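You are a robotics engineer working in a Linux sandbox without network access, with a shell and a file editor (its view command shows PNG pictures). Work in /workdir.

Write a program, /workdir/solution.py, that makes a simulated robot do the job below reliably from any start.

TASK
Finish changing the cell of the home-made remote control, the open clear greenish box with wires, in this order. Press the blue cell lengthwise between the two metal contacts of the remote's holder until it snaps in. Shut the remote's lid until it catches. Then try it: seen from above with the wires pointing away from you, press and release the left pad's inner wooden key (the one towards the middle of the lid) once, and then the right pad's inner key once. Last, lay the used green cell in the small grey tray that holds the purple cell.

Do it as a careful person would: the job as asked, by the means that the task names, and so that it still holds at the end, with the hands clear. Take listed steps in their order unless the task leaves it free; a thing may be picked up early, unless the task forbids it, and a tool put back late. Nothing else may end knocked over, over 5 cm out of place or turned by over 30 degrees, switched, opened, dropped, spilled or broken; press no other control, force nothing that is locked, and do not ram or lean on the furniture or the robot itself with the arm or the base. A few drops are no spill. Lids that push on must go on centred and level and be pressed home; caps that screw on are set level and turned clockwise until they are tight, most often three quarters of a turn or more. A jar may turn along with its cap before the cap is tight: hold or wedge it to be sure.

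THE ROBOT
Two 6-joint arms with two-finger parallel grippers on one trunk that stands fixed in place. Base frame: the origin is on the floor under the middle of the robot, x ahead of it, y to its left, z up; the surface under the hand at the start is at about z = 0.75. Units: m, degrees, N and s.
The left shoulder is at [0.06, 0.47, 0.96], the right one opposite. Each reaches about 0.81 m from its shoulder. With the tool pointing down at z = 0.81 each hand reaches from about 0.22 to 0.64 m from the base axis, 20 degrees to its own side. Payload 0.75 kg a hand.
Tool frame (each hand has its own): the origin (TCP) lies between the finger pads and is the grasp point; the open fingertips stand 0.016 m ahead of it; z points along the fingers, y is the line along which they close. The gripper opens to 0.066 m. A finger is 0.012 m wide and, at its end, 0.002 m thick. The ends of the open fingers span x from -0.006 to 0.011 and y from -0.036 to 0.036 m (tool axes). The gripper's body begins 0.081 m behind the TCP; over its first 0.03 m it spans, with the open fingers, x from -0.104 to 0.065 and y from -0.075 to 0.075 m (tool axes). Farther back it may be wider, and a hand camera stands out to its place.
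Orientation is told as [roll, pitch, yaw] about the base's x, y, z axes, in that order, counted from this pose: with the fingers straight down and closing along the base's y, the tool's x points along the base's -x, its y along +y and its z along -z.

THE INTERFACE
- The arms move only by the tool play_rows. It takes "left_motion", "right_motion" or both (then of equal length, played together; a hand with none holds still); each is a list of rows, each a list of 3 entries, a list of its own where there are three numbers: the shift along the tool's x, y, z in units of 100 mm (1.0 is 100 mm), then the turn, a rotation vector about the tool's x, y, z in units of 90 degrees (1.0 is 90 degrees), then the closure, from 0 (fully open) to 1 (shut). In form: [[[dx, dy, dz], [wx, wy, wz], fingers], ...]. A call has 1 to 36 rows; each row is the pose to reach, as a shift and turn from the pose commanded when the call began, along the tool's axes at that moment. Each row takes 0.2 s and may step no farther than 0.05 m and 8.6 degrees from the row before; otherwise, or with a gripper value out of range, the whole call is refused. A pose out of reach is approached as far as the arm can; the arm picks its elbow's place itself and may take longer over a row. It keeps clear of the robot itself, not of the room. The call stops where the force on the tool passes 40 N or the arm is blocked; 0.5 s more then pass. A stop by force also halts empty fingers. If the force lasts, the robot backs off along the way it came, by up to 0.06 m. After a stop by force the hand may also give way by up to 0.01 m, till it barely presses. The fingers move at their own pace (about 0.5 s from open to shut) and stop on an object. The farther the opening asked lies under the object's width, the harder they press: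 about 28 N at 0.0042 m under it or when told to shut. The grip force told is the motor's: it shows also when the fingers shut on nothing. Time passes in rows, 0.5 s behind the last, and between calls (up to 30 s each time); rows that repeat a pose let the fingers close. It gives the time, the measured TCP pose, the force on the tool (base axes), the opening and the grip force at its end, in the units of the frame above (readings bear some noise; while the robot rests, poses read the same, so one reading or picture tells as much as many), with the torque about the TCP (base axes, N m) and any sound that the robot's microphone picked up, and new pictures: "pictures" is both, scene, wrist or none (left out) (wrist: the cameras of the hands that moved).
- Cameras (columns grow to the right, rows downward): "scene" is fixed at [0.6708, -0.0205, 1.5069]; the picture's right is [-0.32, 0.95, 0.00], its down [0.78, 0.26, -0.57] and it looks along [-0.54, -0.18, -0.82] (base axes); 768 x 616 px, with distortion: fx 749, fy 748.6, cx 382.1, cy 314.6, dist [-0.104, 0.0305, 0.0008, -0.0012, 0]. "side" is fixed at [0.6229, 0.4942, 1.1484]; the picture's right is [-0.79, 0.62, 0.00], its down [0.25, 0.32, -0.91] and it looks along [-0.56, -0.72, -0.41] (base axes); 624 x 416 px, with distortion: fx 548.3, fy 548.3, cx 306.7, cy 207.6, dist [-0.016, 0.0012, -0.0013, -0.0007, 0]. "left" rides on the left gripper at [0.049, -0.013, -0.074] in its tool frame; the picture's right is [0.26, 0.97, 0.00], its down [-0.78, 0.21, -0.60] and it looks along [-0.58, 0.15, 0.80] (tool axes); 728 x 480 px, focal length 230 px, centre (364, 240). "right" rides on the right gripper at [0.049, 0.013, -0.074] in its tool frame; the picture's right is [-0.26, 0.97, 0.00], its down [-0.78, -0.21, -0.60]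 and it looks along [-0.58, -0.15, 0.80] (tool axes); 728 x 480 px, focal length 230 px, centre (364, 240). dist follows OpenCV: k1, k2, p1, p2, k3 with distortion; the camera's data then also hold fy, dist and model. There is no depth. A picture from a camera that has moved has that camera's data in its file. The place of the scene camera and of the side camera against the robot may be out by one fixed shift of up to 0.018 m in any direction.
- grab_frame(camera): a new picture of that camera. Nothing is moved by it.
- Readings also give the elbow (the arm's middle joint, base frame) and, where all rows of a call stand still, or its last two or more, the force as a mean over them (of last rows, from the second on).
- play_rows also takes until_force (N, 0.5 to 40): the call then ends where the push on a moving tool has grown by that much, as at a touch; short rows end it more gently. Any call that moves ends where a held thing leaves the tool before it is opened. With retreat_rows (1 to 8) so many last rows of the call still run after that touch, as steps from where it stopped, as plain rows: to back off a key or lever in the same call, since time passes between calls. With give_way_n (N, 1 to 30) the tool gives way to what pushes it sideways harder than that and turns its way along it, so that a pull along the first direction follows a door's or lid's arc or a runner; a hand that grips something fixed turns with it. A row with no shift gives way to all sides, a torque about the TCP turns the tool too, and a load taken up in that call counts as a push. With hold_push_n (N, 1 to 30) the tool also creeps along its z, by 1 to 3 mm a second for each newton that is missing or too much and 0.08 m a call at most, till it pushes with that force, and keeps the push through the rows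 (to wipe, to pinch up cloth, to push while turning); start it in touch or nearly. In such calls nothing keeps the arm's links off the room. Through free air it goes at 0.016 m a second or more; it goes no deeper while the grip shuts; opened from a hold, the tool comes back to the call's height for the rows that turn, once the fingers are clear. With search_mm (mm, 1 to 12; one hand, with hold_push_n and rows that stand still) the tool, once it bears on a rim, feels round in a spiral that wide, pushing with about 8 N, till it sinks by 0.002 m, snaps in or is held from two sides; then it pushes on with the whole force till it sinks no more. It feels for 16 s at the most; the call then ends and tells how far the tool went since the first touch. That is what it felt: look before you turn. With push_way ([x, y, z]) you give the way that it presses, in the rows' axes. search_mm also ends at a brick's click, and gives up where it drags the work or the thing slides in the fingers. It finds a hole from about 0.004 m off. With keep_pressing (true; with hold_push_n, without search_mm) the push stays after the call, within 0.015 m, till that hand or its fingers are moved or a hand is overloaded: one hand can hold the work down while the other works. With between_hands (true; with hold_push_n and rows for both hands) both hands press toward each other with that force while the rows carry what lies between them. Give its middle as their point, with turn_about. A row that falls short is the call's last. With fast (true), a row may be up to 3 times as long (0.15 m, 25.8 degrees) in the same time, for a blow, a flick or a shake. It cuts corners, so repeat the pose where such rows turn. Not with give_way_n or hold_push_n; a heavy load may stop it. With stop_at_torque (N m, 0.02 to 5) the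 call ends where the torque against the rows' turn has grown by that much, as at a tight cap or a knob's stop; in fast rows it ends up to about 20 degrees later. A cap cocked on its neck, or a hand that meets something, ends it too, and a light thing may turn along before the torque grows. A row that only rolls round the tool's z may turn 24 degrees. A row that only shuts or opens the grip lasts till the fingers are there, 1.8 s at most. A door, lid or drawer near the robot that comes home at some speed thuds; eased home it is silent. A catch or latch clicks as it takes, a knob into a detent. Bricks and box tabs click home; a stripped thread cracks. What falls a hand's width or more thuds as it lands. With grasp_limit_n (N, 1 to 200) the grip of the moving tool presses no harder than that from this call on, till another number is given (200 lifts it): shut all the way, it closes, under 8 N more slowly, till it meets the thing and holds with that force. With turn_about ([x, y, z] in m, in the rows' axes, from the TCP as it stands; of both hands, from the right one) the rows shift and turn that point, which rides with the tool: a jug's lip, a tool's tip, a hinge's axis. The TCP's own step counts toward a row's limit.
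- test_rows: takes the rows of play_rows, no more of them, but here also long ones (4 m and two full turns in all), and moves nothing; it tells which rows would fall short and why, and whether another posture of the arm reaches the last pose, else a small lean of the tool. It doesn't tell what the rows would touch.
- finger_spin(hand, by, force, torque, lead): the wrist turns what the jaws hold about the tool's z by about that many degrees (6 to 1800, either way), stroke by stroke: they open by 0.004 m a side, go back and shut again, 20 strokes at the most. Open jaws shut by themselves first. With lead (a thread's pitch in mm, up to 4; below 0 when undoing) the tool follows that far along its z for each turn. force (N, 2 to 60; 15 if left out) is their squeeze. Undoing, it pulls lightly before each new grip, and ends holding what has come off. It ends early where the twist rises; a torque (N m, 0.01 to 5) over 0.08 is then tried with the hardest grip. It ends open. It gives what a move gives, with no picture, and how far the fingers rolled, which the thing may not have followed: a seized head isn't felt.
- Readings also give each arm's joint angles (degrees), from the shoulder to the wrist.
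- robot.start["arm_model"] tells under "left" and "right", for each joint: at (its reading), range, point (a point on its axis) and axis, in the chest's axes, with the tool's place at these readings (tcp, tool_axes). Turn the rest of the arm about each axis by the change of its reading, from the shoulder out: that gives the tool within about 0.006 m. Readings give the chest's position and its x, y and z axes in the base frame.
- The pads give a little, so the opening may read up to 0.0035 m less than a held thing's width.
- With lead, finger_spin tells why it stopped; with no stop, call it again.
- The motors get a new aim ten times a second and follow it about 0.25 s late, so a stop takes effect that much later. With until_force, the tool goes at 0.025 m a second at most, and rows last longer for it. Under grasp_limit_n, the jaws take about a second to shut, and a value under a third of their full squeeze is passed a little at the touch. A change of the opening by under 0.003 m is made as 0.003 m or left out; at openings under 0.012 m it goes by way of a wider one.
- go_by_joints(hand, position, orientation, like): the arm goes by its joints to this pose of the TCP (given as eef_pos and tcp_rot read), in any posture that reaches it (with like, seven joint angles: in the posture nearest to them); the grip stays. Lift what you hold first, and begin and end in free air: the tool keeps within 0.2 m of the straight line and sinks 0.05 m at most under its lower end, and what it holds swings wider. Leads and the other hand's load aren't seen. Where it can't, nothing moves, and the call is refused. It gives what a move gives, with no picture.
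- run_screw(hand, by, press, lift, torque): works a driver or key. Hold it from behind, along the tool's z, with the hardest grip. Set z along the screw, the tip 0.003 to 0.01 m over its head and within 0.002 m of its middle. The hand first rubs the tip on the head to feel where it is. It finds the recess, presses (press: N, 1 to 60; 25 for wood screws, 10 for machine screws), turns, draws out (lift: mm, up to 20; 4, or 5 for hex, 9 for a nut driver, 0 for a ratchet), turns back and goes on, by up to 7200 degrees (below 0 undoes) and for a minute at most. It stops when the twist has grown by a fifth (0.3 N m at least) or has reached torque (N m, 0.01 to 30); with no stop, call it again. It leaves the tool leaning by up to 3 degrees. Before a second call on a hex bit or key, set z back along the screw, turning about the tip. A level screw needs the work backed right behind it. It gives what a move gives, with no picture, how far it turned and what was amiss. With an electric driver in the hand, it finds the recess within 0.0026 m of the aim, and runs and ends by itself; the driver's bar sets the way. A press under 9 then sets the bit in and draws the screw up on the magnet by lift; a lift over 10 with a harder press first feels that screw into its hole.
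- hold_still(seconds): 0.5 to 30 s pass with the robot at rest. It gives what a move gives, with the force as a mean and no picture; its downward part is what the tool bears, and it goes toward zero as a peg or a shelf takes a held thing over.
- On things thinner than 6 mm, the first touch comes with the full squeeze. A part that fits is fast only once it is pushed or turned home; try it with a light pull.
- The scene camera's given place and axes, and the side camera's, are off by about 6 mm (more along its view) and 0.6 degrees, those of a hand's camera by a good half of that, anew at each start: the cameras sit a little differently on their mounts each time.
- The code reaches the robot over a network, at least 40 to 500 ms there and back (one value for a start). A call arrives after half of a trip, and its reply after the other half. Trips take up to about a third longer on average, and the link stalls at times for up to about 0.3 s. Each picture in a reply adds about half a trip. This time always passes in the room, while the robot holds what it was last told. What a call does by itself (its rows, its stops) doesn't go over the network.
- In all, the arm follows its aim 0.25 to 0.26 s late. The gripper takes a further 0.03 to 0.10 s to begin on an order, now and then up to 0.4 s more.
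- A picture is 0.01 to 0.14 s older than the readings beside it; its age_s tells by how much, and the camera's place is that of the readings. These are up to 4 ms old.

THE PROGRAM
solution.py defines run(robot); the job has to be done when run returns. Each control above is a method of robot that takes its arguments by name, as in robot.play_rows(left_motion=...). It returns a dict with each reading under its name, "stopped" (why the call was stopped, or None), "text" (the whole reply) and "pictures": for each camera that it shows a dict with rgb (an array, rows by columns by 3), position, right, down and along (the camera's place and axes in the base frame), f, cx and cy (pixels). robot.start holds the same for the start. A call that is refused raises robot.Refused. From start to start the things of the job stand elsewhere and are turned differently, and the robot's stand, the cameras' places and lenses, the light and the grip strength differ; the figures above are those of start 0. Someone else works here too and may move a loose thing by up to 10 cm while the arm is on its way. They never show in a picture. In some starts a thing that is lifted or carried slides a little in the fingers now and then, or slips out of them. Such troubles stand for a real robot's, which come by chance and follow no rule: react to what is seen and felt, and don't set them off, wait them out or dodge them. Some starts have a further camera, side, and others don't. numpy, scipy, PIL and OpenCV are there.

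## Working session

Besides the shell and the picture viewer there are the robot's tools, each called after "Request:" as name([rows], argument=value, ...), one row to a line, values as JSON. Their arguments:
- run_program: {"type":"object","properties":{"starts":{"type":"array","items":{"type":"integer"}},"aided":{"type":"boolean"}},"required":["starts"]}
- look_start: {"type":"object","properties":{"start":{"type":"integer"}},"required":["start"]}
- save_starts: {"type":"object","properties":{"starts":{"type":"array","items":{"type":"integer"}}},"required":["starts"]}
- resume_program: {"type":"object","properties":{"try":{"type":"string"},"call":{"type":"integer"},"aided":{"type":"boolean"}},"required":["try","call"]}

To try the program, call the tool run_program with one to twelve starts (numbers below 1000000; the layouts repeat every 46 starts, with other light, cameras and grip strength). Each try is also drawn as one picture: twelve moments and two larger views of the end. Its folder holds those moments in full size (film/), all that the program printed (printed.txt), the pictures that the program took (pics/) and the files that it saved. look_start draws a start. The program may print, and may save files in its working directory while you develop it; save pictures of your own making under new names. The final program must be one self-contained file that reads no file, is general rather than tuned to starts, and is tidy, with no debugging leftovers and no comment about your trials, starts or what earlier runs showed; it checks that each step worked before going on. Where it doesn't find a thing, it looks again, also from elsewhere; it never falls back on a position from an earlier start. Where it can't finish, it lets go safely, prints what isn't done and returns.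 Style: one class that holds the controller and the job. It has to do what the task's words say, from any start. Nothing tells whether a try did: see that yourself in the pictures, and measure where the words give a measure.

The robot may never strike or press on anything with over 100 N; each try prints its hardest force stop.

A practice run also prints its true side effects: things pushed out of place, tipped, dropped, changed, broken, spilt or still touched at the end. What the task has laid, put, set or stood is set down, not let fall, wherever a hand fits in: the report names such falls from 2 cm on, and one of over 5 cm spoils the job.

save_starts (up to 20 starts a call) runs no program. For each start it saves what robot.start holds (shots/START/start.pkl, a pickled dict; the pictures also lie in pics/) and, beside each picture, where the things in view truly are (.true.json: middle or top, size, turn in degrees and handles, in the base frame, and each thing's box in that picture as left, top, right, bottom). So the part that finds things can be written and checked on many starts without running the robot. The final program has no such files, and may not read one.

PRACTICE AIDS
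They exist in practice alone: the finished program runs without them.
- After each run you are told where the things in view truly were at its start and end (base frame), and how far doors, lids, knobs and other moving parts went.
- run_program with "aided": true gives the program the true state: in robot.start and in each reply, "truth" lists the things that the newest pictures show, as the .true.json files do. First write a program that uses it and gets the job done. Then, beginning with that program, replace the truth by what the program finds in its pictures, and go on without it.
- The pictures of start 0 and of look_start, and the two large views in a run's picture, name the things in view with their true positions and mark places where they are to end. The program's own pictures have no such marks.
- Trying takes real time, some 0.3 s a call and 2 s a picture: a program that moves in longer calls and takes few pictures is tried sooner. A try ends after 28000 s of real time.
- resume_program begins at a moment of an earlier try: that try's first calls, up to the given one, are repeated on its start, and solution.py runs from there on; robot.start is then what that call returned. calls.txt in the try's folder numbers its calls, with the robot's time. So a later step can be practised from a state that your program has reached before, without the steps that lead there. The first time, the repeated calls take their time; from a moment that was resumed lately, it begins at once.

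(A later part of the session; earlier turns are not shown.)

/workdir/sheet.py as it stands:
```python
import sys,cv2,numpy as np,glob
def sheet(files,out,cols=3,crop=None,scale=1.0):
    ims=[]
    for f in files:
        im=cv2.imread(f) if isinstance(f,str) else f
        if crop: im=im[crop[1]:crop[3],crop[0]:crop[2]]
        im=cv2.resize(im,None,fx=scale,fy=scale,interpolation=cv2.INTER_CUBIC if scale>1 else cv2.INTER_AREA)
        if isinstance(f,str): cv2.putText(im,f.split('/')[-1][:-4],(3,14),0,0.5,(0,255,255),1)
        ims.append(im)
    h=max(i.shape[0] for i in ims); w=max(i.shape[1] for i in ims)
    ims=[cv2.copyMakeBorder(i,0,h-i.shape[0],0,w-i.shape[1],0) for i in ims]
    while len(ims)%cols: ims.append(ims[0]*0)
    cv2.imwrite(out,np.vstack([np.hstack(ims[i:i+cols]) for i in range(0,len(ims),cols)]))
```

View /workdir/runs/082_start40/film.png

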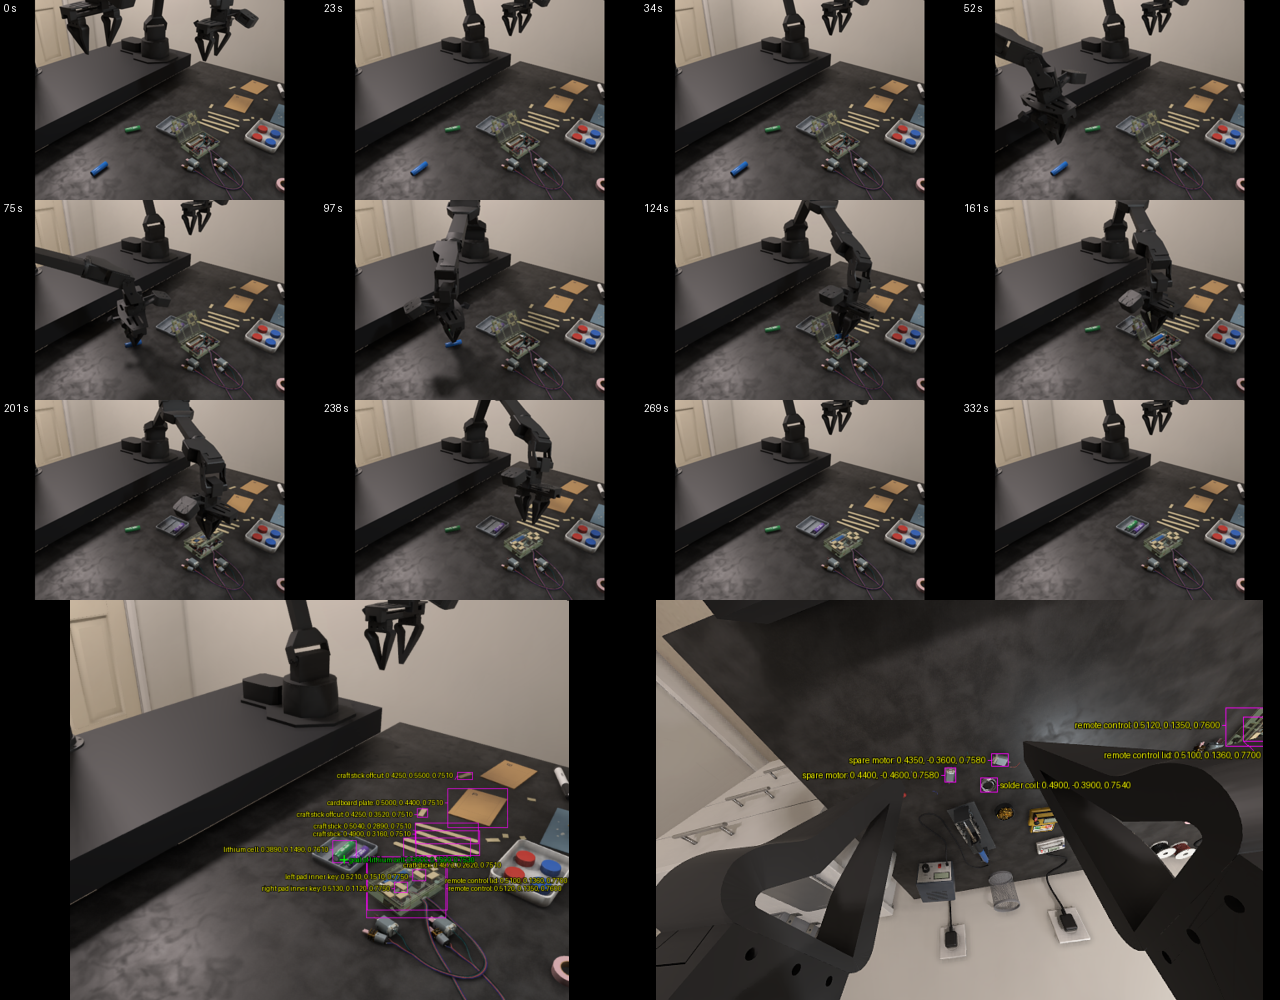

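```bash
cd /workdir; ls runs/082_start40 runs/082_start40/film; ls runs/082_start40/pics | tail -5; cat runs/082_start4*/printed.txt; head -5 runs/082_start40/calls.txt; grep -c . runs/082_start40/calls.txt; grep -i "click\|snap\|heard" runs/082_start40/calls.txt | head
```

```text
runs/082_start40:
calls.txt
film
film.png
pics
printed.txt
solution.py

runs/082_start40/film:
00_0s.png
01_23s.png
02_34s.png
03_52s.png
04_75s.png
05_97s.png
06_124s.png
07_161s.png
08_201s.png
09_238s.png
10_269s.png
11_332s.png
232_left.png
234_left.json
234_left.png
240_left.json
240_left.png
The job is done.
The job is done.
The job is done.
The job is done.
The job is done.
The job is done.
1 0.9 s go_by_joints
2 4.0 s play_rows
3 5.3 s play_rows
4 5.6 s grab_frame
5 7.4 s play_rows
205
```

Request:
run_program(starts=[644,645,646,647,648,649,650,651,652,653,654,655])

```text
start 644: the program ran to its end; ended at 290 s after 180 calls; force stops 0; side effects: none; picture: runs/083_start644/film.png
truly, at the start (base frame, m): remote control middle [0.376, -0.056, 0.76], turned -71.0 degrees; remote control lid middle [0.318, -0.076, 0.792], turned to 120.2 degrees (shut 0.0, open 125.0); left pad inner key middle [0.305, -0.062, 0.795], slid to -0.0 (shut 0.0, open 0.002); right pad inner key middle [0.318, -0.1, 0.797], slid to -0.0 (shut 0.0, open 0.002); lithium cell middle [0.243, -0.008, 0.757], turned -6.0 degrees; cell tray top [0.34, 0.1, 0.753], turned -90.0 degrees; right pad forward key middle [0.316, -0.115, 0.809], slid to -0.0 (shut 0.0, open 0.002); right pad outer key middle [0.326, -0.124, 0.796], slid to -0.0 (shut 0.0, open 0.002); right pad reverse key middle [0.328, -0.109, 0.785], slid to -0.0 (shut 0.0, open 0.002); lithium cell middle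 [0.3, -0.17, 0.757], turned -90.0 degrees; left pad forward key middle [0.294, -0.052, 0.808], slid to -0.0 (shut 0.0, open 0.002); near gear motor flag middle [0.433, -0.14, 0.755], turned to 0.0 degrees (shut 0.0, open 360.0); near small motor flag middle [0.435, -0.11, 0.758], turned to -0.0 degrees (shut 0.0, open 360.0); near gear motor middle [0.45, -0.126, 0.755], turned 130.0 degrees; near small motor middle [0.44, -0.108, 0.758], turned 112.0 degrees; left pad reverse key middle [0.306, -0.047, 0.785], slid to -0.0 (shut 0.0, open 0.002)
truly, at the end (base frame, m): remote control middle [0.387, -0.061, 0.76], turned -70.0 degrees; remote control lid middle [0.385, -0.061, 0.77], turned to -0.0 degrees (shut 0.0, open 125.0); left pad inner key middle [0.385, -0.042, 0.775], slid to -0.0 (shut 0.0, open 0.002); right pad inner key middle [0.401, -0.079, 0.775], slid to -0.0 (shut 0.0, open 0.002); lithium cell middle [0.342, 0.094, 0.761], turned -90.0 degrees; cell tray top [0.34, 0.1, 0.753], turned -90.0 degrees; spare motor middle [0.385, -0.41, 0.758], turned -30.0 degrees; spare motor shaft middle [0.394, -0.394, 0.758], turned to -0.0 degrees (shut 0.0, open 360.0); craft stick offcut middle [0.375, 0.5, 0.751], turned -18.0 degrees; spare motor middle [0.39, -0.51, 0.758], turned -110.0 degrees; wire snippet middle [0.41, -0.38, 0.751], turned -70.0 degrees; craft stick offcut middle [0.375, 0.302, 0.751], turned 10.0 degrees; solder coil middle [0.44, -0.44, 0.754], turned -90.0 degrees; cardboard plate middle [0.45, 0.39, 0.751], turned -86.0 degrees; cardboard plate middle [0.45, 0.57, 0.751], turned -97.0 degrees; craft stick middle [0.44, 0.266, 0.751], turned -82.0 degrees
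truly, parts that move: remote control lid turns from 0 (shut) to 125 (open) degrees: 120.2 at the start, -0 to 122.6 on the way, -0 at the end; left pad inner key slides from 0 (shut) to 2 (open) mm: -0 at the start, -0 to 1.5 on the way, -0 at the end; right pad inner key slides from 0 (shut) to 2 (open) mm: -0 at the start, -0 to 1.5 on the way, -0 at the end; right pad forward key slides from 0 (shut) to 2 (open) mm: -0 at the start, -0 to -0 on the way, -0 at the end; right pad outer key slides from 0 (shut) to 2 (open) mm: -0 at the start, -0 to -0 on the way, -0 at the end; right pad reverse key slides from 0 (shut) to 2 (open) mm: -0 at the start, -0 to -0 on the way, -0 at the end; left pad forward key slides from 0 (shut) to 2 (open) mm: -0 at the start, -0 to -0 on the way, -0 at the end; near gear motor flag turns from 0 (shut) to 360 (open) degrees: 0 at the start, 0 to 0 on the way, 0 at the end
The job is done.

start 645: the program ran to its end; ended at 627 s after 465 calls; force stops 0; side effects: none; picture: runs/083_start645/film.png
truly, at the start (base frame, m): remote control middle [0.603, 0.1, 0.76], turned -55.0 degrees; remote control lid middle [0.552, 0.066, 0.792], turned to 120.2 degrees (shut 0.0, open 125.0); left pad inner key middle [0.536, 0.076, 0.795], slid to -0.0 (shut 0.0, open 0.002); right pad inner key middle [0.559, 0.042, 0.797], slid to -0.0 (shut 0.0, open 0.002); lithium cell middle [0.371, 0.071, 0.757], turned 175.0 degrees; cell tray top [0.44, 0.15, 0.753], turned -90.0 degrees; cell tray middle [0.44, 0.15, 0.757], turned -90.0 degrees; lithium cell middle [0.464, 0.15, 0.761], turned -89.0 degrees; left pad outer key middle [0.52, 0.099, 0.797], slid to -0.0 (shut 0.0, open 0.002); left pad forward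 key middle [0.522, 0.083, 0.808], slid to -0.0 (shut 0.0, open 0.002); lithium cell middle [0.4, -0.12, 0.757], turned -90.0 degrees; left pad reverse key middle [0.533, 0.091, 0.785], slid to -0.0 (shut 0.0, open 0.002); craft stick middle [0.54, 0.235, 0.751], turned -87.0 degrees; craft stick offcut middle [0.475, 0.352, 0.751], turned 10.0 degrees; craft stick middle [0.547, 0.262, 0.751], turned -80.0 degrees; craft stick middle [0.554, 0.289, 0.751], turned -87.0 degrees
truly, at the end (base frame, m): remote control middle [0.59, 0.142, 0.76], turned -69.0 degrees; remote control lid middle [0.588, 0.142, 0.77], turned to -0.0 degrees (shut 0.0, open 125.0); left pad inner key middle [0.588, 0.161, 0.775], slid to -0.0 (shut 0.0, open 0.002); right pad inner key middle [0.604, 0.124, 0.775], slid to -0.0 (shut 0.0, open 0.002); lithium cell middle [0.441, 0.147, 0.761], turned 90.0 degrees; cell tray top [0.441, 0.15, 0.753], turned -90.0 degrees; craft stick offcut middle [0.475, 0.352, 0.751], turned 10.0 degrees; spare motor middle [0.49, -0.46, 0.758], turned -110.0 degrees; spare motor middle [0.485, -0.36, 0.758], turned -30.0 degrees; craft stick offcut middle [0.475, 0.55, 0.751], turned -18.0 degrees; solder coil middle [0.54, -0.39, 0.754], turned -90.0 degrees; cardboard plate middle [0.55, 0.44, 0.751], turned -86.0 degrees; craft stick middle [0.54, 0.316, 0.751], turned -82.0 degrees; craft stick middle [0.554, 0.289, 0.751], turned -87.0 degrees; pliers middle [0.504, -0.632, 0.756], turned -78.0 degrees; craft stick middle [0.547, 0.262, 0.751], turned -80.0 degrees
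truly, parts that move: remote control lid turns from 0 (shut) to 125 (open) degrees: 120.2 at the start, -0 to 125 on the way, -0 at the end; left pad inner key slides from 0 (shut) to 2 (open) mm: -0 at the start, -0 to 1.5 on the way, -0 at the end; right pad inner key slides from 0 (shut) to 2 (open) mm: -0 at the start, -0 to 1.5 on the way, -0 at the end; left pad outer key slides from 0 (shut) to 2 (open) mm: -0 at the start, -0 to -0 on the way, -0 at the end; left pad forward key slides from 0 (shut) to 2 (open) mm: -0 at the start, -0 to -0 on the way, -0 at the end; left pad reverse key slides from 0 (shut) to 2 (open) mm: -0 at the start, -0 to -0 on the way, -0 at the end; right pad forward key slides from 0 (shut) to 2 (open) mm: -0 at the start, -0 to -0 on the way, -0 at the end; right pad outer key slides from 0 (shut) to 2 (open) mm: -0 at the start, -0 to -0 on the way, -0 at the end
Setback: the blue cell did not go between the contacts.
Setback: the blue cell sits too high in the fingers to be let go.
The job is done.

start 646: the program ran to its end; ended at 244 s after 184 calls; force stops 0; side effects: none; picture: runs/083_start646/film.png
truly, at the start (base frame, m): remote control middle [0.515, 0.109, 0.76], turned 143.0 degrees; remote control lid middle [0.552, 0.157, 0.792], turned to 120.2 degrees (shut 0.0, open 125.0); left pad inner key middle [0.571, 0.153, 0.795], slid to -0.0 (shut 0.0, open 0.002); right pad inner key middle [0.539, 0.178, 0.797], slid to -0.0 (shut 0.0, open 0.002); lithium cell middle [0.3, 0.096, 0.757], turned -161.0 degrees; cell tray top [0.39, 0.15, 0.753], turned -90.0 degrees; lithium cell middle [0.414, 0.15, 0.761], turned -89.0 degrees; cell tray middle [0.39, 0.15, 0.757], turned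 -90.0 degrees; right pad forward key middle [0.533, 0.191, 0.809], slid to -0.0 (shut 0.0, open 0.002); right pad outer key middle [0.519, 0.192, 0.796], slid to -0.0 (shut 0.0, open 0.002); right pad reverse key middle [0.525, 0.179, 0.785], slid to -0.0 (shut 0.0, open 0.002); craft stick middle [0.49, 0.235, 0.751], turned -87.0 degrees; craft stick middle [0.497, 0.262, 0.751], turned -80.0 degrees; craft stick offcut middle [0.425, 0.352, 0.751], turned 10.0 degrees; craft stick middle [0.504, 0.289, 0.751], turned -87.0 degrees; craft stick middle [0.49, 0.316, 0.751], turned -82.0 degrees
truly, at the end (base frame, m): remote control middle [0.514, 0.115, 0.76], turned 146.0 degrees; remote control lid middle [0.515, 0.116, 0.77], turned to -0.0 degrees (shut 0.0, open 125.0); left pad inner key middle [0.526, 0.101, 0.775], slid to -0.0 (shut 0.0, open 0.002); right pad inner key middle [0.492, 0.122, 0.775], slid to -0.0 (shut 0.0, open 0.002); lithium cell middle [0.391, 0.147, 0.761], turned -90.0 degrees; cell tray top [0.39, 0.15, 0.753], turned -90.0 degrees; craft stick offcut middle [0.425, 0.352, 0.751], turned 10.0 degrees; spare motor middle [0.44, -0.46, 0.758], turned -110.0 degrees; spare motor middle [0.435, -0.36, 0.758], turned -30.0 degrees; craft stick offcut middle [0.425, 0.55, 0.751], turned -18.0 degrees; solder coil middle [0.49, -0.39, 0.754], turned -90.0 degrees; cardboard plate middle [0.5, 0.44, 0.751], turned -86.0 degrees; craft stick middle [0.49, 0.316, 0.751], turned -82.0 degrees; craft stick middle [0.504, 0.289, 0.751], turned -87.0 degrees; craft stick middle [0.497, 0.262, 0.751], turned -80.0 degrees; pliers middle [0.454, -0.632, 0.756], turned -78.0 degrees
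truly, parts that move: remote control lid turns from 0 (shut) to 125 (open) degrees: 120.2 at the start, -0 to 122 on the way, -0 at the end; left pad inner key slides from 0 (shut) to 2 (open) mm: -0 at the start, -0 to 1.5 on the way, -0 at the end; right pad inner key slides from 0 (shut) to 2 (open) mm: -0 at the start, -0 to 1.5 on the way, -0 at the end; right pad forward key slides from 0 (shut) to 2 (open) mm: -0 at the start, -0 to -0 on the way, -0 at the end; right pad outer key slides from 0 (shut) to 2 (open) mm: -0 at the start, -0 to -0 on the way, -0 at the end; right pad reverse key slides from 0 (shut) to 2 (open) mm: -0 at the start, -0 to -0 on the way, -0 at the end; far small motor flag turns from 0 (shut) to 360 (open) degrees: 0 at the start, 0 to 48584.2 on the way, 48584.2 at the end; test button slides from 0 (shut) to 2 (open) mm: -0 at the start, -0 to -0 on the way, -0 at the end
The job is done.

start 647: the program ran to its end; ended at 245 s after 198 calls; force stops 0; side effects: none; picture: runs/083_start647/film.png
truly, at the start (base frame, m): remote control middle [0.568, 0.149, 0.762], turned 6.0 degrees; remote control lid middle [0.574, 0.085, 0.789], turned to 122.0 degrees (shut 0.0, open 125.0); left pad inner key middle [0.557, 0.076, 0.792], slid to -0.0 (shut 0.0, open 0.002); right pad inner key middle [0.597, 0.079, 0.793], slid to -0.0 (shut 0.0, open 0.002); lithium cell middle [0.308, 0.162, 0.757], turned -49.0 degrees; cell tray top [0.39, 0.2, 0.753], turned -90.0 degrees; lithium cell middle [0.35, -0.07, 0.757], turned -90.0 degrees; craft stick offcut middle [0.425, 0.402, 0.751], turned 10.0 degrees; craft stick middle [0.49, 0.366, 0.751], turned -82.0 degrees; craft stick middle [0.504,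 0.339, 0.751], turned -87.0 degrees; craft stick middle [0.497, 0.312, 0.751], turned -80.0 degrees; craft stick middle [0.49, 0.285, 0.751], turned -87.0 degrees; craft stick offcut middle [0.565, 0.395, 0.751], turned -50.0 degrees; cardboard plate middle [0.5, 0.49, 0.751], turned -86.0 degrees; left pad outer key middle [0.529, 0.072, 0.793], slid to -0.0 (shut 0.0, open 0.002); left pad forward key middle [0.544, 0.066, 0.803], slid to -0.0 (shut 0.0, open 0.002)
truly, at the end (base frame, m): remote control middle [0.552, 0.166, 0.761], turned 4.0 degrees; remote control lid middle [0.551, 0.164, 0.772], turned to -0.0 degrees (shut 0.0, open 125.0); left pad inner key middle [0.533, 0.169, 0.777], slid to -0.0 (shut 0.0, open 0.002); right pad inner key middle [0.573, 0.174, 0.778], slid to -0.0 (shut 0.0, open 0.002); lithium cell middle [0.389, 0.198, 0.761], turned 90.0 degrees; cell tray top [0.389, 0.2, 0.753], turned -90.0 degrees; craft stick offcut middle [0.425, 0.402, 0.751], turned 10.0 degrees; spare motor middle [0.44, -0.41, 0.758], turned -110.0 degrees; spare motor middle [0.435, -0.31, 0.758], turned -30.0 degrees; craft stick middle [0.49, 0.366, 0.751], turned -82.0 degrees; solder coil middle [0.49, -0.34, 0.754], turned -90.0 degrees; cardboard plate middle [0.5, 0.49, 0.751], turned -86.0 degrees; pliers middle [0.455, -0.582, 0.756], turned -78.0 degrees; craft stick middle [0.504, 0.339, 0.751], turned -87.0 degrees; craft stick offcut middle [0.425, 0.6, 0.751], turned -18.0 degrees; craft stick middle [0.497, 0.312, 0.751], turned -80.0 degrees
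truly, parts that move: remote control lid turns from 0 (shut) to 125 (open) degrees: 122 at the start, -0 to 125 on the way, -0 at the end; left pad inner key slides from 0 (shut) to 2 (open) mm: -0 at the start, -0 to 1.5 on the way, -0 at the end; right pad inner key slides from 0 (shut) to 2 (open) mm: -0 at the start, -0 to 1.5 on the way, -0 at the end; left pad outer key slides from 0 (shut) to 2 (open) mm: -0 at the start, -0 to -0 on the way, -0 at the end; left pad forward key slides from 0 (shut) to 2 (open) mm: -0 at the start, -0 to -0 on the way, -0 at the end; left pad reverse key slides from 0 (shut) to 2 (open) mm: -0 at the start, -0 to -0 on the way, -0 at the end; right pad forward key slides from 0 (shut) to 2 (open) mm: -0 at the start, -0 to -0 on the way, -0 at the end; right pad reverse key slides from 0 (shut) to 2 (open) mm: -0 at the start, -0 to -0 on the way, -0 at the end
The job is done.

start 648: the program ran to its end; ended at 313 s after 172 calls; force stops 0; side effects: none; picture: runs/083_start648/film.png
truly, at the start (base frame, m): remote control middle [0.34, -0.123, 0.76], turned 101.0 degrees; remote control lid middle [0.4, -0.111, 0.792], turned to 120.2 degrees (shut 0.0, open 125.0); left pad inner key middle [0.411, -0.127, 0.795], slid to -0.0 (shut 0.0, open 0.002); right pad inner key middle [0.404, -0.087, 0.797], slid to -0.0 (shut 0.0, open 0.002); lithium cell middle [0.247, 0.02, 0.757], turned -177.0 degrees; cell tray top [0.34, 0.05, 0.753], turned -90.0 degrees; right pad forward key middle [0.408, -0.073, 0.809], slid to -0.0 (shut 0.0, open 0.002); right pad outer key middle [0.398, -0.063, 0.796], slid to -0.0 (shut 0.0, open 0.002); lithium cell middle [0.364, 0.05, 0.761], turned -89.0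 degrees; cell tray middle [0.34, 0.05, 0.757], turned -90.0 degrees; right pad reverse key middle [0.395, -0.077, 0.785], slid to -0.0 (shut 0.0, open 0.002); near gear motor flag middle [0.295, -0.032, 0.755], turned to 0.0 degrees (shut 0.0, open 360.0); near gear motor middle [0.276, -0.043, 0.755], turned -58.0 degrees; near small motor flag middle [0.289, -0.061, 0.758], turned to -0.0 degrees (shut 0.0, open 360.0); near small motor middle [0.284, -0.062, 0.758], turned -76.0 degrees; left pad forward key middle [0.421, -0.139, 0.808], slid to -0.0 (shut 0.0, open 0.002)
truly, at the end (base frame, m): remote control middle [0.334, -0.131, 0.76], turned 100.0 degrees; remote control lid middle [0.336, -0.132, 0.77], turned to -0.0 degrees (shut 0.0, open 125.0); left pad inner key middle [0.332, -0.15, 0.775], slid to -0.0 (shut 0.0, open 0.002); right pad inner key middle [0.324, -0.11, 0.775], slid to -0.0 (shut 0.0, open 0.002); lithium cell middle [0.342, 0.053, 0.761], turned -90.0 degrees; cell tray top [0.338, 0.049, 0.753], turned -90.0 degrees; craft stick offcut middle [0.375, 0.45, 0.751], turned -18.0 degrees; spare motor middle [0.385, -0.46, 0.758], turned -30.0 degrees; wire snippet middle [0.41, -0.43, 0.751], turned -70.0 degrees; solder coil middle [0.44, -0.49, 0.754], turned -90.0 degrees; spare motor middle [0.39, -0.56, 0.758], turned -110.0 degrees; cardboard plate middle [0.45, 0.34, 0.751], turned -86.0 degrees; cardboard plate middle [0.45, 0.52, 0.751], turned -97.0 degrees; craft stick offcut middle [0.375, 0.252, 0.751], turned 10.0 degrees; brass tip cleaner middle [0.525, -0.465, 0.761], turned -90.0 degrees; left pad outer key middle [0.336, -0.178, 0.775], slid to -0.0 (shut 0.0, open 0.002)
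truly, parts that move: remote control lid turns from 0 (shut) to 125 (open) degrees: 120.2 at the start, -0 to 121.9 on the way, -0 at the end; left pad inner key slides from 0 (shut) to 2 (open) mm: -0 at the start, -0 to 1.5 on the way, -0 at the end; right pad inner key slides from 0 (shut) to 2 (open) mm: -0 at the start, -0 to 1.5 on the way, -0 at the end; right pad forward key slides from 0 (shut) to 2 (open) mm: -0 at the start, -0 to -0 on the way, -0 at the end; right pad outer key slides from 0 (shut) to 2 (open) mm: -0 at the start, -0 to -0 on the way, -0 at the end; right pad reverse key slides from 0 (shut) to 2 (open) mm: -0 at the start, -0 to -0 on the way, -0 at the end; near gear motor flag turns from 0 (shut) to 360 (open) degrees: 0 at the start, 0 to 0 on the way, 0 at the end; near small motor flag turns from 0 (shut) to 360 (open) degrees: -0 at the start, -0 to 55145.6 on the way, 55145.6 at the end
The job is done.

start 649: the program ran to its end; ended at 275 s after 159 calls; force stops 0; side effects: none; picture: runs/083_start649/film.png
truly, at the start (base frame, m): remote control middle [0.401, -0.044, 0.76], turned -139.0 degrees; remote control lid middle [0.361, 0.003, 0.792], turned to 120.2 degrees (shut 0.0, open 125.0); left pad inner key middle [0.369, 0.02, 0.795], slid to -0.0 (shut 0.0, open 0.002); right pad inner key middle [0.338, -0.006, 0.797], slid to -0.0 (shut 0.0, open 0.002); lithium cell middle [0.291, 0.015, 0.757], turned 98.0 degrees; cell tray top [0.39, 0.1, 0.753], turned -90.0 degrees; left pad forward key middle [0.375, 0.034, 0.808], slid to -0.0 (shut 0.0, open 0.002); lithium cell middle [0.35, -0.17, 0.757], turned -90.0 degrees; left pad outer key middle [0.39, 0.039, 0.797], slid to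 -0.0 (shut 0.0, open 0.002); near gear motor middle [0.363, -0.139, 0.755], turned 62.0 degrees; near small motor middle [0.375, -0.122, 0.758], turned 44.0 degrees; near small motor flag middle [0.372, -0.119, 0.758], turned to -0.0 degrees (shut 0.0, open 360.0); lithium cell middle [0.414, 0.1, 0.761], turned -89.0 degrees; near gear motor flag middle [0.343, -0.128, 0.755], turned to 0.0 degrees (shut 0.0, open 360.0); cell tray middle [0.39, 0.1, 0.757], turned -90.0 degrees; far gear motor middle [0.443, -0.141, 0.755], turned 31.0 degrees
truly, at the end (base frame, m): remote control middle [0.405, -0.055, 0.76], turned -138.0 degrees; remote control lid middle [0.404, -0.053, 0.77], turned to -0.0 degrees (shut 0.0, open 125.0); left pad inner key middle [0.422, -0.046, 0.775], slid to -0.0 (shut 0.0, open 0.002); right pad inner key middle [0.393, -0.074, 0.775], slid to -0.0 (shut 0.0, open 0.002); lithium cell middle [0.39, 0.1, 0.761], turned -91.0 degrees; cell tray top [0.39, 0.1, 0.753], turned -90.0 degrees; spare motor middle [0.435, -0.41, 0.758], turned -30.0 degrees; craft stick offcut middle [0.425, 0.5, 0.751], turned -18.0 degrees; spare motor middle [0.44, -0.51, 0.758], turned -110.0 degrees; craft stick offcut middle [0.425, 0.302, 0.751], turned 10.0 degrees; solder coil middle [0.49, -0.44, 0.754], turned -90.0 degrees; cardboard plate middle [0.5, 0.39, 0.751], turned -86.0 degrees; craft stick middle [0.49, 0.266, 0.751], turned -82.0 degrees; cardboard plate middle [0.5, 0.57, 0.751], turned -97.0 degrees; craft stick middle [0.504, 0.239, 0.751], turned -87.0 degrees; brass tip cleaner middle [0.575, -0.415, 0.761], turned -90.0 degrees
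truly, parts that move: remote control lid turns from 0 (shut) to 125 (open) degrees: 120.2 at the start, -0 to 121.6 on the way, -0 at the end; left pad inner key slides from 0 (shut) to 2 (open) mm: -0 at the start, -0 to 1.5 on the way, -0 at the end; right pad inner key slides from 0 (shut) to 2 (open) mm: -0 at the start, -0 to 1.5 on the way, -0 at the end; left pad forward key slides from 0 (shut) to 2 (open) mm: -0 at the start, -0 to -0 on the way, -0 at the end; left pad outer key slides from 0 (shut) to 2 (open) mm: -0 at the start, -0 to -0 on the way, -0 at the end; near small motor flag turns from 0 (shut) to 360 (open) degrees: -0 at the start, -0 to 57159.4 on the way, 57159.4 at the end; near gear motor flag turns from 0 (shut) to 360 (open) degrees: 0 at the start, 0 to 0 on the way, 0 at the end; far gear motor flag turns from 0 (shut) to 360 (open) degrees: -0 at the start, -0 to -0 on the way, -0 at the end
The job is done.

start 650: the program ran to its end; ended at 354 s after 227 calls; force stops 0; side effects: none; picture: runs/083_start650/film.png
truly, at the start (base frame, m): remote control middle [0.567, 0.044, 0.76], turned -4.0 degrees; remote control lid middle [0.562, -0.017, 0.792], turned to 120.2 degrees (shut 0.0, open 125.0); left pad inner key middle [0.544, -0.024, 0.795], slid to -0.0 (shut 0.0, open 0.002); right pad inner key middle [0.584, -0.027, 0.797], slid to -0.0 (shut 0.0, open 0.002); lithium cell middle [0.299, 0.008, 0.757], turned -3.0 degrees; cell tray top [0.39, 0.1, 0.753], turned -90.0 degrees; lithium cell middle [0.414, 0.1, 0.761], turned -89.0 degrees; cell tray middle [0.39, 0.1, 0.757], turned -90.0 degrees; craft stick middle [0.49, 0.185, 0.751], turned -87.0 degrees; craft stick middle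 [0.497, 0.212, 0.751], turned -80.0 degrees; lithium cell middle [0.35, -0.17, 0.757], turned -90.0 degrees; craft stick middle [0.504, 0.239, 0.751], turned -87.0 degrees; craft stick middle [0.49, 0.266, 0.751], turned -82.0 degrees; craft stick offcut middle [0.425, 0.302, 0.751], turned 10.0 degrees; left pad outer key middle [0.516, -0.022, 0.797], slid to -0.0 (shut 0.0, open 0.002); left pad forward key middle [0.53, -0.03, 0.808], slid to -0.0 (shut 0.0, open 0.002)
truly, at the end (base frame, m): remote control middle [0.559, 0.042, 0.76], turned -8.0 degrees; remote control lid middle [0.558, 0.04, 0.77], turned to -0.0 degrees (shut 0.0, open 125.0); left pad inner key middle [0.541, 0.049, 0.775], slid to -0.0 (shut 0.0, open 0.002); right pad inner key middle [0.581, 0.045, 0.775], slid to -0.0 (shut 0.0, open 0.002); lithium cell middle [0.391, 0.098, 0.761], turned -91.0 degrees; cell tray top [0.39, 0.1, 0.753], turned -90.0 degrees; spare motor middle [0.435, -0.41, 0.758], turned -30.0 degrees; craft stick offcut middle [0.425, 0.5, 0.751], turned -18.0 degrees; spare motor middle [0.44, -0.51, 0.758], turned -110.0 degrees; craft stick offcut middle [0.425, 0.302, 0.751], turned 10.0 degrees; solder coil middle [0.49, -0.44, 0.754], turned -90.0 degrees; cardboard plate middle [0.5, 0.39, 0.751], turned -86.0 degrees; craft stick middle [0.49, 0.266, 0.751], turned -82.0 degrees; cardboard plate middle [0.5, 0.57, 0.751], turned -97.0 degrees; brass tip cleaner middle [0.575, -0.415, 0.761], turned -90.0 degrees; craft stick middle [0.504, 0.239, 0.751], turned -87.0 degrees
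truly, parts that move: remote control lid turns from 0 (shut) to 125 (open) degrees: 120.2 at the start, -0 to 123.9 on the way, -0 at the end; left pad inner key slides from 0 (shut) to 2 (open) mm: -0 at the start, -0 to 1.5 on the way, -0 at the end; right pad inner key slides from 0 (shut) to 2 (open) mm: -0 at the start, -0 to 1.5 on the way, -0 at the end; left pad outer key slides from 0 (shut) to 2 (open) mm: -0 at the start, -0 to -0 on the way, -0 at the end; left pad forward key slides from 0 (shut) to 2 (open) mm: -0 at the start, -0 to -0 on the way, -0 at the end; left pad reverse key slides from 0 (shut) to 2 (open) mm: -0 at the start, -0 to -0 on the way, -0 at the end; right pad forward key slides from 0 (shut) to 2 (open) mm: -0 at the start, -0 to -0 on the way, -0 at the end; right pad reverse key slides from 0 (shut) to 2 (open) mm: -0 at the start, -0 to -0 on the way, -0 at the end
The job is done.

start 651: the program ran to its end; ended at 322 s after 185 calls; force stops 0; side effects: none; picture: runs/083_start651/film.png
truly, at the start (base frame, m): remote control middle [0.512, 0.024, 0.76], turned 102.0 degrees; remote control lid middle [0.572, 0.037, 0.792], turned to 120.2 degrees (shut 0.0, open 125.0); left pad inner key middle [0.583, 0.021, 0.795], slid to -0.0 (shut 0.0, open 0.002); right pad inner key middle [0.575, 0.061, 0.797], slid to -0.0 (shut 0.0, open 0.002); lithium cell middle [0.324, 0.022, 0.757], turned 74.0 degrees; cell tray top [0.39, 0.05, 0.753], turned -90.0 degrees; lithium cell middle [0.35, -0.22, 0.757], turned -90.0 degrees; craft stick offcut middle [0.425, 0.252, 0.751], turned 10.0 degrees; blue and red wire middle [0.399, 0.057, 0.768]; green and black wire middle [0.401, 0.057, 0.769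]; near gear motor middle [0.447, 0.103, 0.755], turned -57.0 degrees; near gear motor flag middle [0.466, 0.115, 0.755], turned to 0.0 degrees (shut 0.0, open 360.0); craft stick middle [0.49, 0.216, 0.751], turned -82.0 degrees; near small motor middle [0.455, 0.084, 0.758], turned -76.0 degrees; near small motor flag middle [0.46, 0.085, 0.758], turned to -0.0 degrees (shut 0.0, open 360.0); craft stick middle [0.497, 0.162, 0.751], turned -80.0 degrees
truly, at the end (base frame, m): remote control middle [0.489, 0.025, 0.76], turned 103.0 degrees; remote control lid middle [0.491, 0.024, 0.77], turned to -0.0 degrees (shut 0.0, open 125.0); left pad inner key middle [0.488, 0.005, 0.775], slid to -0.0 (shut 0.0, open 0.002); right pad inner key middle [0.477, 0.044, 0.775], slid to -0.0 (shut 0.0, open 0.002); lithium cell middle [0.389, 0.05, 0.763], turned 88.0 degrees; cell tray top [0.389, 0.05, 0.753], turned -90.0 degrees; craft stick offcut middle [0.425, 0.45, 0.751], turned -18.0 degrees; spare motor middle [0.435, -0.46, 0.758], turned -30.0 degrees; spare motor middle [0.44, -0.56, 0.758], turned -110.0 degrees; solder coil middle [0.49, -0.49, 0.754], turned -90.0 degrees; craft stick offcut middle [0.425, 0.252, 0.751], turned 10.0 degrees; cardboard plate middle [0.5, 0.34, 0.751], turned -86.0 degrees; cardboard plate middle [0.5, 0.52, 0.751], turned -97.0 degrees; brass tip cleaner middle [0.575, -0.465, 0.761], turned -90.0 degrees; craft stick offcut middle [0.575, 0.435, 0.751], turned -75.0 degrees; craft stick middle [0.49, 0.216, 0.751], turned -82.0 degrees
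truly, parts that move: remote control lid turns from 0 (shut) to 125 (open) degrees: 120.2 at the start, -0 to 122.5 on the way, -0 at the end; left pad inner key slides from 0 (shut) to 2 (open) mm: -0 at the start, -0 to 1.5 on the way, -0 at the end; right pad inner key slides from 0 (shut) to 2 (open) mm: -0 at the start, -0 to 1.5 on the way, -0 at the end; near gear motor flag turns from 0 (shut) to 360 (open) degrees: 0 at the start, 0 to 0 on the way, 0 at the end; near small motor flag turns from 0 (shut) to 360 (open) degrees: -0 at the start, -0 to 54041.3 on the way, 54041.3 at the end; far gear motor flag turns from 0 (shut) to 360 (open) degrees: -0 at the start, -0 to -0 on the way, -0 at the end; far small motor flag turns from 0 (shut) to 360 (open) degrees: 0 at the start, 0 to 0 on the way, 0 at the end; test button slides from 0 (shut) to 2 (open) mm: -0 at the start, -0 to -0 on the way, -0 at the end
The job is done.

start 652: the program ran to its end; ended at 289 s after 182 calls; force stops 0; side effects: none; picture: runs/083_start652/film.png
truly, at the start (base frame, m): remote control middle [0.373, -0.103, 0.76], turned -18.0 degrees; remote control lid middle [0.354, -0.161, 0.792], turned to 120.2 degrees (shut 0.0, open 125.0); left pad inner key middle [0.334, -0.163, 0.795], slid to -0.0 (shut 0.0, open 0.002); right pad inner key middle [0.373, -0.177, 0.797], slid to -0.0 (shut 0.0, open 0.002); lithium cell middle [0.28, -0.049, 0.757], turned -52.0 degrees; cell tray top [0.34, 0.05, 0.753], turned -90.0 degrees; spare motor middle [0.385, -0.46, 0.758], turned -30.0 degrees; lithium cell middle [0.364, 0.05, 0.761], turned -89.0 degrees; solder coil middle [0.44, -0.49, 0.754], turned -90.0 degrees; cell tray middle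 [0.34, 0.05, 0.757], turned -90.0 degrees; far small motor middle [0.414, -0.02, 0.758], turned 160.0 degrees; far small motor flag middle [0.412, -0.024, 0.758], turned to -0.0 degrees (shut 0.0, open 360.0); far gear motor middle [0.435, -0.017, 0.755], turned 152.0 degrees; far gear motor flag middle [0.425, -0.038, 0.755], turned to -0.0 degrees (shut 0.0, open 360.0); brass tip cleaner middle [0.525, -0.465, 0.761], turned -90.0 degrees; left pad forward key middle [0.319, -0.166, 0.808], slid to -0.0 (shut 0.0, open 0.002)
truly, at the end (base frame, m): remote control middle [0.374, -0.09, 0.76], turned -20.0 degrees; remote control lid middle [0.372, -0.091, 0.77], turned to -0.0 degrees (shut 0.0, open 125.0); left pad inner key middle [0.358, -0.079, 0.775], slid to -0.0 (shut 0.0, open 0.002); right pad inner key middle [0.397, -0.091, 0.775], slid to -0.0 (shut 0.0, open 0.002); lithium cell middle [0.34, 0.047, 0.761], turned 90.0 degrees; cell tray top [0.34, 0.05, 0.753], turned -90.0 degrees; craft stick offcut middle [0.375, 0.45, 0.751], turned -18.0 degrees; spare motor middle [0.385, -0.46, 0.758], turned -30.0 degrees; solder coil middle [0.44, -0.49, 0.754], turned -90.0 degrees; spare motor middle [0.39, -0.56, 0.758], turned -110.0 degrees; cardboard plate middle [0.45, 0.34, 0.751], turned -86.0 degrees; cardboard plate middle [0.45, 0.52, 0.751], turned -97.0 degrees; craft stick offcut middle [0.375, 0.252, 0.751], turned 10.0 degrees; brass tip cleaner middle [0.525, -0.465, 0.761], turned -90.0 degrees; craft stick middle [0.44, 0.216, 0.751], turned -82.0 degrees; test button middle [0.581, -0.392, 0.765], slid to -0.0 (shut 0.0, open 0.002)
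truly, parts that move: remote control lid turns from 0 (shut) to 125 (open) degrees: 120.2 at the start, -0 to 121.8 on the way, -0 at the end; left pad inner key slides from 0 (shut) to 2 (open) mm: -0 at the start, -0 to 1.5 on the way, -0 at the end; right pad inner key slides from 0 (shut) to 2 (open) mm: -0 at the start, -0 to 1.5 on the way, -0 at the end; far small motor flag turns from 0 (shut) to 360 (open) degrees: -0 at the start, -0 to -0 on the way, -0 at the end; far gear motor flag turns from 0 (shut) to 360 (open) degrees: -0 at the start, -0 to -0 on the way, -0 at the end; left pad forward key slides from 0 (shut) to 2 (open) mm: -0 at the start, -0 to -0 on the way, -0 at the end; test button slides from 0 (shut) to 2 (open) mm: -0 at the start, -0 to -0 on the way, -0 at the end; right pad forward key slides from 0 (shut) to 2 (open) mm: -0 at the start, -0 to -0 on the way, -0 at the end
The job is done.

start 653: the program ran to its end; ended at 408 s after 227 calls; force stops 0; side effects: none; picture: runs/083_start653/film.png
truly, at the start (base frame, m): remote control middle [0.496, 0.001, 0.76], turned 97.0 degrees; remote control lid middle [0.557, 0.007, 0.792], turned to 120.3 degrees (shut 0.0, open 125.0); left pad inner key middle [0.567, -0.009, 0.795], slid to -0.0 (shut 0.0, open 0.002); right pad inner key middle [0.562, 0.031, 0.797], slid to -0.0 (shut 0.0, open 0.002); lithium cell middle [0.27, -0.059, 0.757], turned 41.0 degrees; cell tray top [0.34, 0.05, 0.753], turned -90.0 degrees; lithium cell middle [0.3, -0.22, 0.757], turned -90.0 degrees; lithium cell middle [0.364, 0.05, 0.761], turned -89.0 degrees; blue and red wire middle [0.388, 0.054, 0.762]; green and black wire middle [0.39, 0.054, 0.761];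 cell tray middle [0.34, 0.05, 0.757], turned -90.0 degrees; craft stick middle [0.44, 0.135, 0.751], turned -87.0 degrees; craft stick offcut middle [0.375, 0.252, 0.751], turned 10.0 degrees; craft stick middle [0.447, 0.162, 0.751], turned -80.0 degrees; near gear motor middle [0.439, 0.085, 0.755], turned -62.0 degrees; craft stick middle [0.44, 0.216, 0.751], turned -82.0 degrees
truly, at the end (base frame, m): remote control middle [0.46, 0.022, 0.76], turned 67.0 degrees; remote control lid middle [0.461, 0.021, 0.77], turned to -0.0 degrees (shut 0.0, open 125.0); left pad inner key middle [0.448, 0.007, 0.775], slid to -0.0 (shut 0.0, open 0.002); right pad inner key middle [0.462, 0.045, 0.775], slid to -0.0 (shut 0.0, open 0.002); lithium cell middle [0.341, 0.044, 0.761], turned 89.0 degrees; cell tray top [0.34, 0.044, 0.753], turned -91.0 degrees; craft stick offcut middle [0.375, 0.45, 0.751], turned -18.0 degrees; spare motor middle [0.385, -0.46, 0.758], turned -30.0 degrees; solder coil middle [0.44, -0.49, 0.754], turned -90.0 degrees; spare motor middle [0.39, -0.56, 0.758], turned -110.0 degrees; cardboard plate middle [0.45, 0.34, 0.751], turned -86.0 degrees; cardboard plate middle [0.45, 0.52, 0.751], turned -97.0 degrees; craft stick offcut middle [0.375, 0.252, 0.751], turned 10.0 degrees; brass tip cleaner middle [0.525, -0.465, 0.761], turned -90.0 degrees; craft stick offcut middle [0.525, 0.435, 0.751], turned -75.0 degrees; craft stick middle [0.44, 0.216, 0.751], turned -82.0 degrees
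truly, parts that move: remote control lid turns from 0 (shut) to 125 (open) degrees: 120.3 at the start, -0 to 125 on the way, -0 at the end; left pad inner key slides from 0 (shut) to 2 (open) mm: -0 at the start, -0 to 1.5 on the way, -0 at the end; right pad inner key slides from 0 (shut) to 2 (open) mm: -0 at the start, -0 to 1.5 on the way, -0 at the end; far gear motor flag turns from 0 (shut) to 360 (open) degrees: -0 at the start, -0 to -0 on the way, -0 at the end; test button slides from 0 (shut) to 2 (open) mm: -0 at the start, -0 to -0 on the way, -0 at the end; left pad forward key slides from 0 (shut) to 2 (open) mm: -0 at the start, -0 to -0 on the way, -0 at the end; left pad outer key slides from 0 (shut) to 2 (open) mm: -0 at the start, -0 to -0 on the way, -0 at the end; left pad reverse key slides from 0 (shut) to 2 (open) mm: -0 at the start, -0 to -0 on the way, -0 at the end
The job is done.

start 654: the program ran to its end; ended at 269 s after 179 calls; force stops 0; side effects: none; picture: runs/083_start654/film.png
truly, at the start (base frame, m): remote control middle [0.385, -0.117, 0.76], turned -177.0 degrees; remote control lid middle [0.383, -0.056, 0.792], turned to 120.2 degrees (shut 0.0, open 125.0); left pad inner key middle [0.4, -0.047, 0.795], slid to -0.0 (shut 0.0, open 0.002); right pad inner key middle [0.36, -0.049, 0.797], slid to -0.0 (shut 0.0, open 0.002); lithium cell middle [0.244, 0.044, 0.757], turned -24.0 degrees; cell tray top [0.34, 0.1, 0.753], turned -90.0 degrees; right pad forward key middle [0.347, -0.042, 0.809], slid to -0.0 (shut 0.0, open 0.002); left pad forward key middle [0.413, -0.04, 0.808], slid to -0.0 (shut 0.0, open 0.002); right pad outer key middle [0.335, -0.05, 0.796], slid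 to -0.0 (shut 0.0, open 0.002); lithium cell middle [0.364, 0.1, 0.761], turned -89.0 degrees; left pad outer key middle [0.428, -0.045, 0.797], slid to -0.0 (shut 0.0, open 0.002); right pad reverse key middle [0.348, -0.056, 0.785], slid to -0.0 (shut 0.0, open 0.002); cell tray middle [0.34, 0.1, 0.757], turned -90.0 degrees; left pad reverse key middle [0.414, -0.053, 0.785], slid to -0.0 (shut 0.0, open 0.002); wire snippet middle [0.41, -0.379, 0.751], turned -70.0 degrees; test button middle [0.581, -0.342, 0.765], slid to -0.0 (shut 0.0, open 0.002)
truly, at the end (base frame, m): remote control middle [0.381, -0.127, 0.76], turned -175.0 degrees; remote control lid middle [0.382, -0.125, 0.77], turned to -0.0 degrees (shut 0.0, open 125.0); left pad inner key middle [0.4, -0.13, 0.775], slid to -0.0 (shut 0.0, open 0.002); right pad inner key middle [0.359, -0.136, 0.775], slid to -0.0 (shut 0.0, open 0.002); lithium cell middle [0.341, 0.1, 0.761], turned 91.0 degrees; cell tray top [0.338, 0.1, 0.753], turned -90.0 degrees; spare motor middle [0.385, -0.41, 0.758], turned -30.0 degrees; spare motor middle [0.39, -0.51, 0.758], turned -110.0 degrees; craft stick offcut middle [0.375, 0.302, 0.751], turned 10.0 degrees; solder coil middle [0.44, -0.44, 0.754], turned -90.0 degrees; green and black wire middle [0.34, -0.269, 0.753]; blue and red wire middle [0.339, -0.268, 0.753]; craft stick middle [0.44, 0.266, 0.751], turned -82.0 degrees; far gear motor middle [0.359, -0.219, 0.755], turned -7.0 degrees; brass tip cleaner middle [0.525, -0.415, 0.761], turned -90.0 degrees; far small motor middle [0.378, -0.21, 0.758], turned 1.0 degrees
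truly, parts that move: remote control lid turns from 0 (shut) to 125 (open) degrees: 120.2 at the start, -0 to 122.7 on the way, -0 at the end; left pad inner key slides from 0 (shut) to 2 (open) mm: -0 at the start, -0 to 1.5 on the way, -0 at the end; right pad inner key slides from 0 (shut) to 2 (open) mm: -0 at the start, -0 to 1.5 on the way, -0 at the end; right pad forward key slides from 0 (shut) to 2 (open) mm: -0 at the start, -0 to -0 on the way, -0 at the end; left pad forward key slides from 0 (shut) to 2 (open) mm: -0 at the start, -0 to -0 on the way, -0 at the end; right pad outer key slides from 0 (shut) to 2 (open) mm: -0 at the start, -0 to -0 on the way, -0 at the end; left pad outer key slides from 0 (shut) to 2 (open) mm: -0 at the start, -0 to -0 on the way, -0 at the end; right pad reverse key slides from 0 (shut) to 2 (open) mm: -0 at the start, -0 to -0 on the way, -0 at the end
The job is done.

start 655: the program ran to its end; ended at 286 s after 205 calls; force stops 0; side effects: none; picture: runs/083_start655/film.png
truly, at the start (base frame, m): remote control middle [0.398, 0.001, 0.76], turned -163.0 degrees; remote control lid middle [0.38, 0.06, 0.792], turned to 120.2 degrees (shut 0.0, open 125.0); left pad inner key middle [0.395, 0.072, 0.795], slid to -0.0 (shut 0.0, open 0.002); right pad inner key middle [0.356, 0.061, 0.797], slid to -0.0 (shut 0.0, open 0.002); lithium cell middle [0.305, 0.048, 0.757], turned 98.0 degrees; cell tray top [0.39, 0.15, 0.753], turned -90.0 degrees; left pad forward key middle [0.406, 0.083, 0.808], slid to -0.0 (shut 0.0, open 0.002); left pad outer key middle [0.421, 0.081, 0.797], slid to -0.0 (shut 0.0, open 0.002); lithium cell middle [0.414, 0.15, 0.761], turned -89.0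 degrees; right pad forward key middle [0.342, 0.064, 0.809], slid to -0.0 (shut 0.0, open 0.002); cell tray middle [0.39, 0.15, 0.757], turned -90.0 degrees; left pad reverse key middle [0.41, 0.07, 0.785], slid to -0.0 (shut 0.0, open 0.002); right pad outer key middle [0.332, 0.053, 0.796], slid to -0.0 (shut 0.0, open 0.002); craft stick middle [0.49, 0.235, 0.751], turned -87.0 degrees; near small motor middle [0.343, -0.06, 0.758], turned 20.0 degrees; near small motor flag middle [0.341, -0.055, 0.758], turned to -0.0 degrees (shut 0.0, open 360.0)
truly, at the end (base frame, m): remote control middle [0.391, -0.014, 0.76], turned -161.0 degrees; remote control lid middle [0.391, -0.012, 0.77], turned to -0.0 degrees (shut 0.0, open 125.0); left pad inner key middle [0.41, -0.013, 0.775], slid to -0.0 (shut 0.0, open 0.002); right pad inner key middle [0.372, -0.027, 0.775], slid to -0.0 (shut 0.0, open 0.002); lithium cell middle [0.389, 0.148, 0.761], turned -90.0 degrees; cell tray top [0.39, 0.15, 0.753], turned -90.0 degrees; spare motor middle [0.44, -0.46, 0.758], turned -110.0 degrees; spare motor middle [0.435, -0.36, 0.758], turned -30.0 degrees; craft stick offcut middle [0.425, 0.352, 0.751], turned 10.0 degrees; craft stick offcut middle [0.425, 0.55, 0.751], turned -18.0 degrees; solder coil middle [0.49, -0.39, 0.754], turned -90.0 degrees; cardboard plate middle [0.5, 0.44, 0.751], turned -86.0 degrees; craft stick middle [0.49, 0.316, 0.751], turned -82.0 degrees; craft stick middle [0.504, 0.289, 0.751], turned -87.0 degrees; craft stick middle [0.497, 0.262, 0.751], turned -80.0 degrees; craft stick middle [0.49, 0.235, 0.751], turned -87.0 degrees
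truly, parts that move: remote control lid turns from 0 (shut) to 125 (open) degrees: 120.2 at the start, -0 to 122.5 on the way, -0 at the end; left pad inner key slides from 0 (shut) to 2 (open) mm: -0 at the start, -0 to 1.5 on the way, -0 at the end; right pad inner key slides from 0 (shut) to 2 (open) mm: -0 at the start, -0 to 1.5 on the way, -0 at the end; left pad forward key slides from 0 (shut) to 2 (open) mm: -0 at the start, -0 to -0 on the way, -0 at the end; left pad outer key slides from 0 (shut) to 2 (open) mm: -0 at the start, -0 to -0 on the way, -0 at the end; right pad forward key slides from 0 (shut) to 2 (open) mm: -0 at the start, -0 to -0 on the way, -0 at the end; left pad reverse key slides from 0 (shut) to 2 (open) mm: -0 at the start, -0 to -0 on the way, -0 at the end; right pad outer key slides from 0 (shut) to 2 (open) mm: -0 at the start, -0 to -0 on the way, -0 at the end
The job is done.
```

```bash
cd /workdir; cat > endsheet.py <<'E'
import sys,glob,json,re,cv2,numpy as np
from lib import *
from sheet import sheet
# for each try: last wrist picture with the open remote (cell measured / lid straddle), last with the shut remote, last of the tray
tiles=[]
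for d in sorted(glob.glob(f'runs/{sys.argv[1]}_start*')):
    f=sorted(glob.glob(d+'/film/*.png'))[-1]
    print(d,f,cv2.imread(f).shape,len(glob.glob(d+'/pics/*.png')))
E
python endsheet.py 083; ls runs/083_start645/pics | head -20; cat runs/083_start645/pics/$(ls runs/083_start645/pics | grep json | tail -1)
```

```text
runs/083_start644 runs/083_start644/film/11_290s.png (400, 640, 3) 75
runs/083_start645 runs/083_start645/film/11_627s.png (400, 640, 3) 201
runs/083_start646 runs/083_start646/film/11_244s.png (400, 640, 3) 75
runs/083_start647 runs/083_start647/film/11_245s.png (400, 640, 3) 85
runs/083_start648 runs/083_start648/film/11_313s.png (400, 640, 3) 71
runs/083_start649 runs/083_start649/film/11_275s.png (400, 640, 3) 67
runs/083_start650 runs/083_start650/film/11_354s.png (400, 640, 3) 93
runs/083_start651 runs/083_start651/film/11_322s.png (400, 640, 3) 75
runs/083_start652 runs/083_start652/film/11_289s.png (400, 640, 3) 76
runs/083_start653 runs/083_start653/film/11_408s.png (400, 640, 3) 85
runs/083_start654 runs/083_start654/film/11_269s.png (400, 640, 3) 75
runs/083_start655 runs/083_start655/film/11_286s.png (400, 640, 3) 89
000_left.json
000_left.png
000_right.json
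000_right.png
000_scene.json
000_scene.png
000_side.json
000_side.png
005_left.json
005_left.png
007_left.json
007_left.png
014_right.json
014_right.png
016_right.json
016_right.png
019_scene.json
019_scene.png
022_left.json
022_left.png
{"position": [0.4537, 0.1, 0.8881], "right": [-0.9733, -0.228, -0.026], "down": [-0.1977, 0.7759, 0.599], "along": [-0.1164, 0.5883, -0.8003], "f": 229.7, "cx": 364.0, "cy": 240.0, "age_s": 0.028}
```

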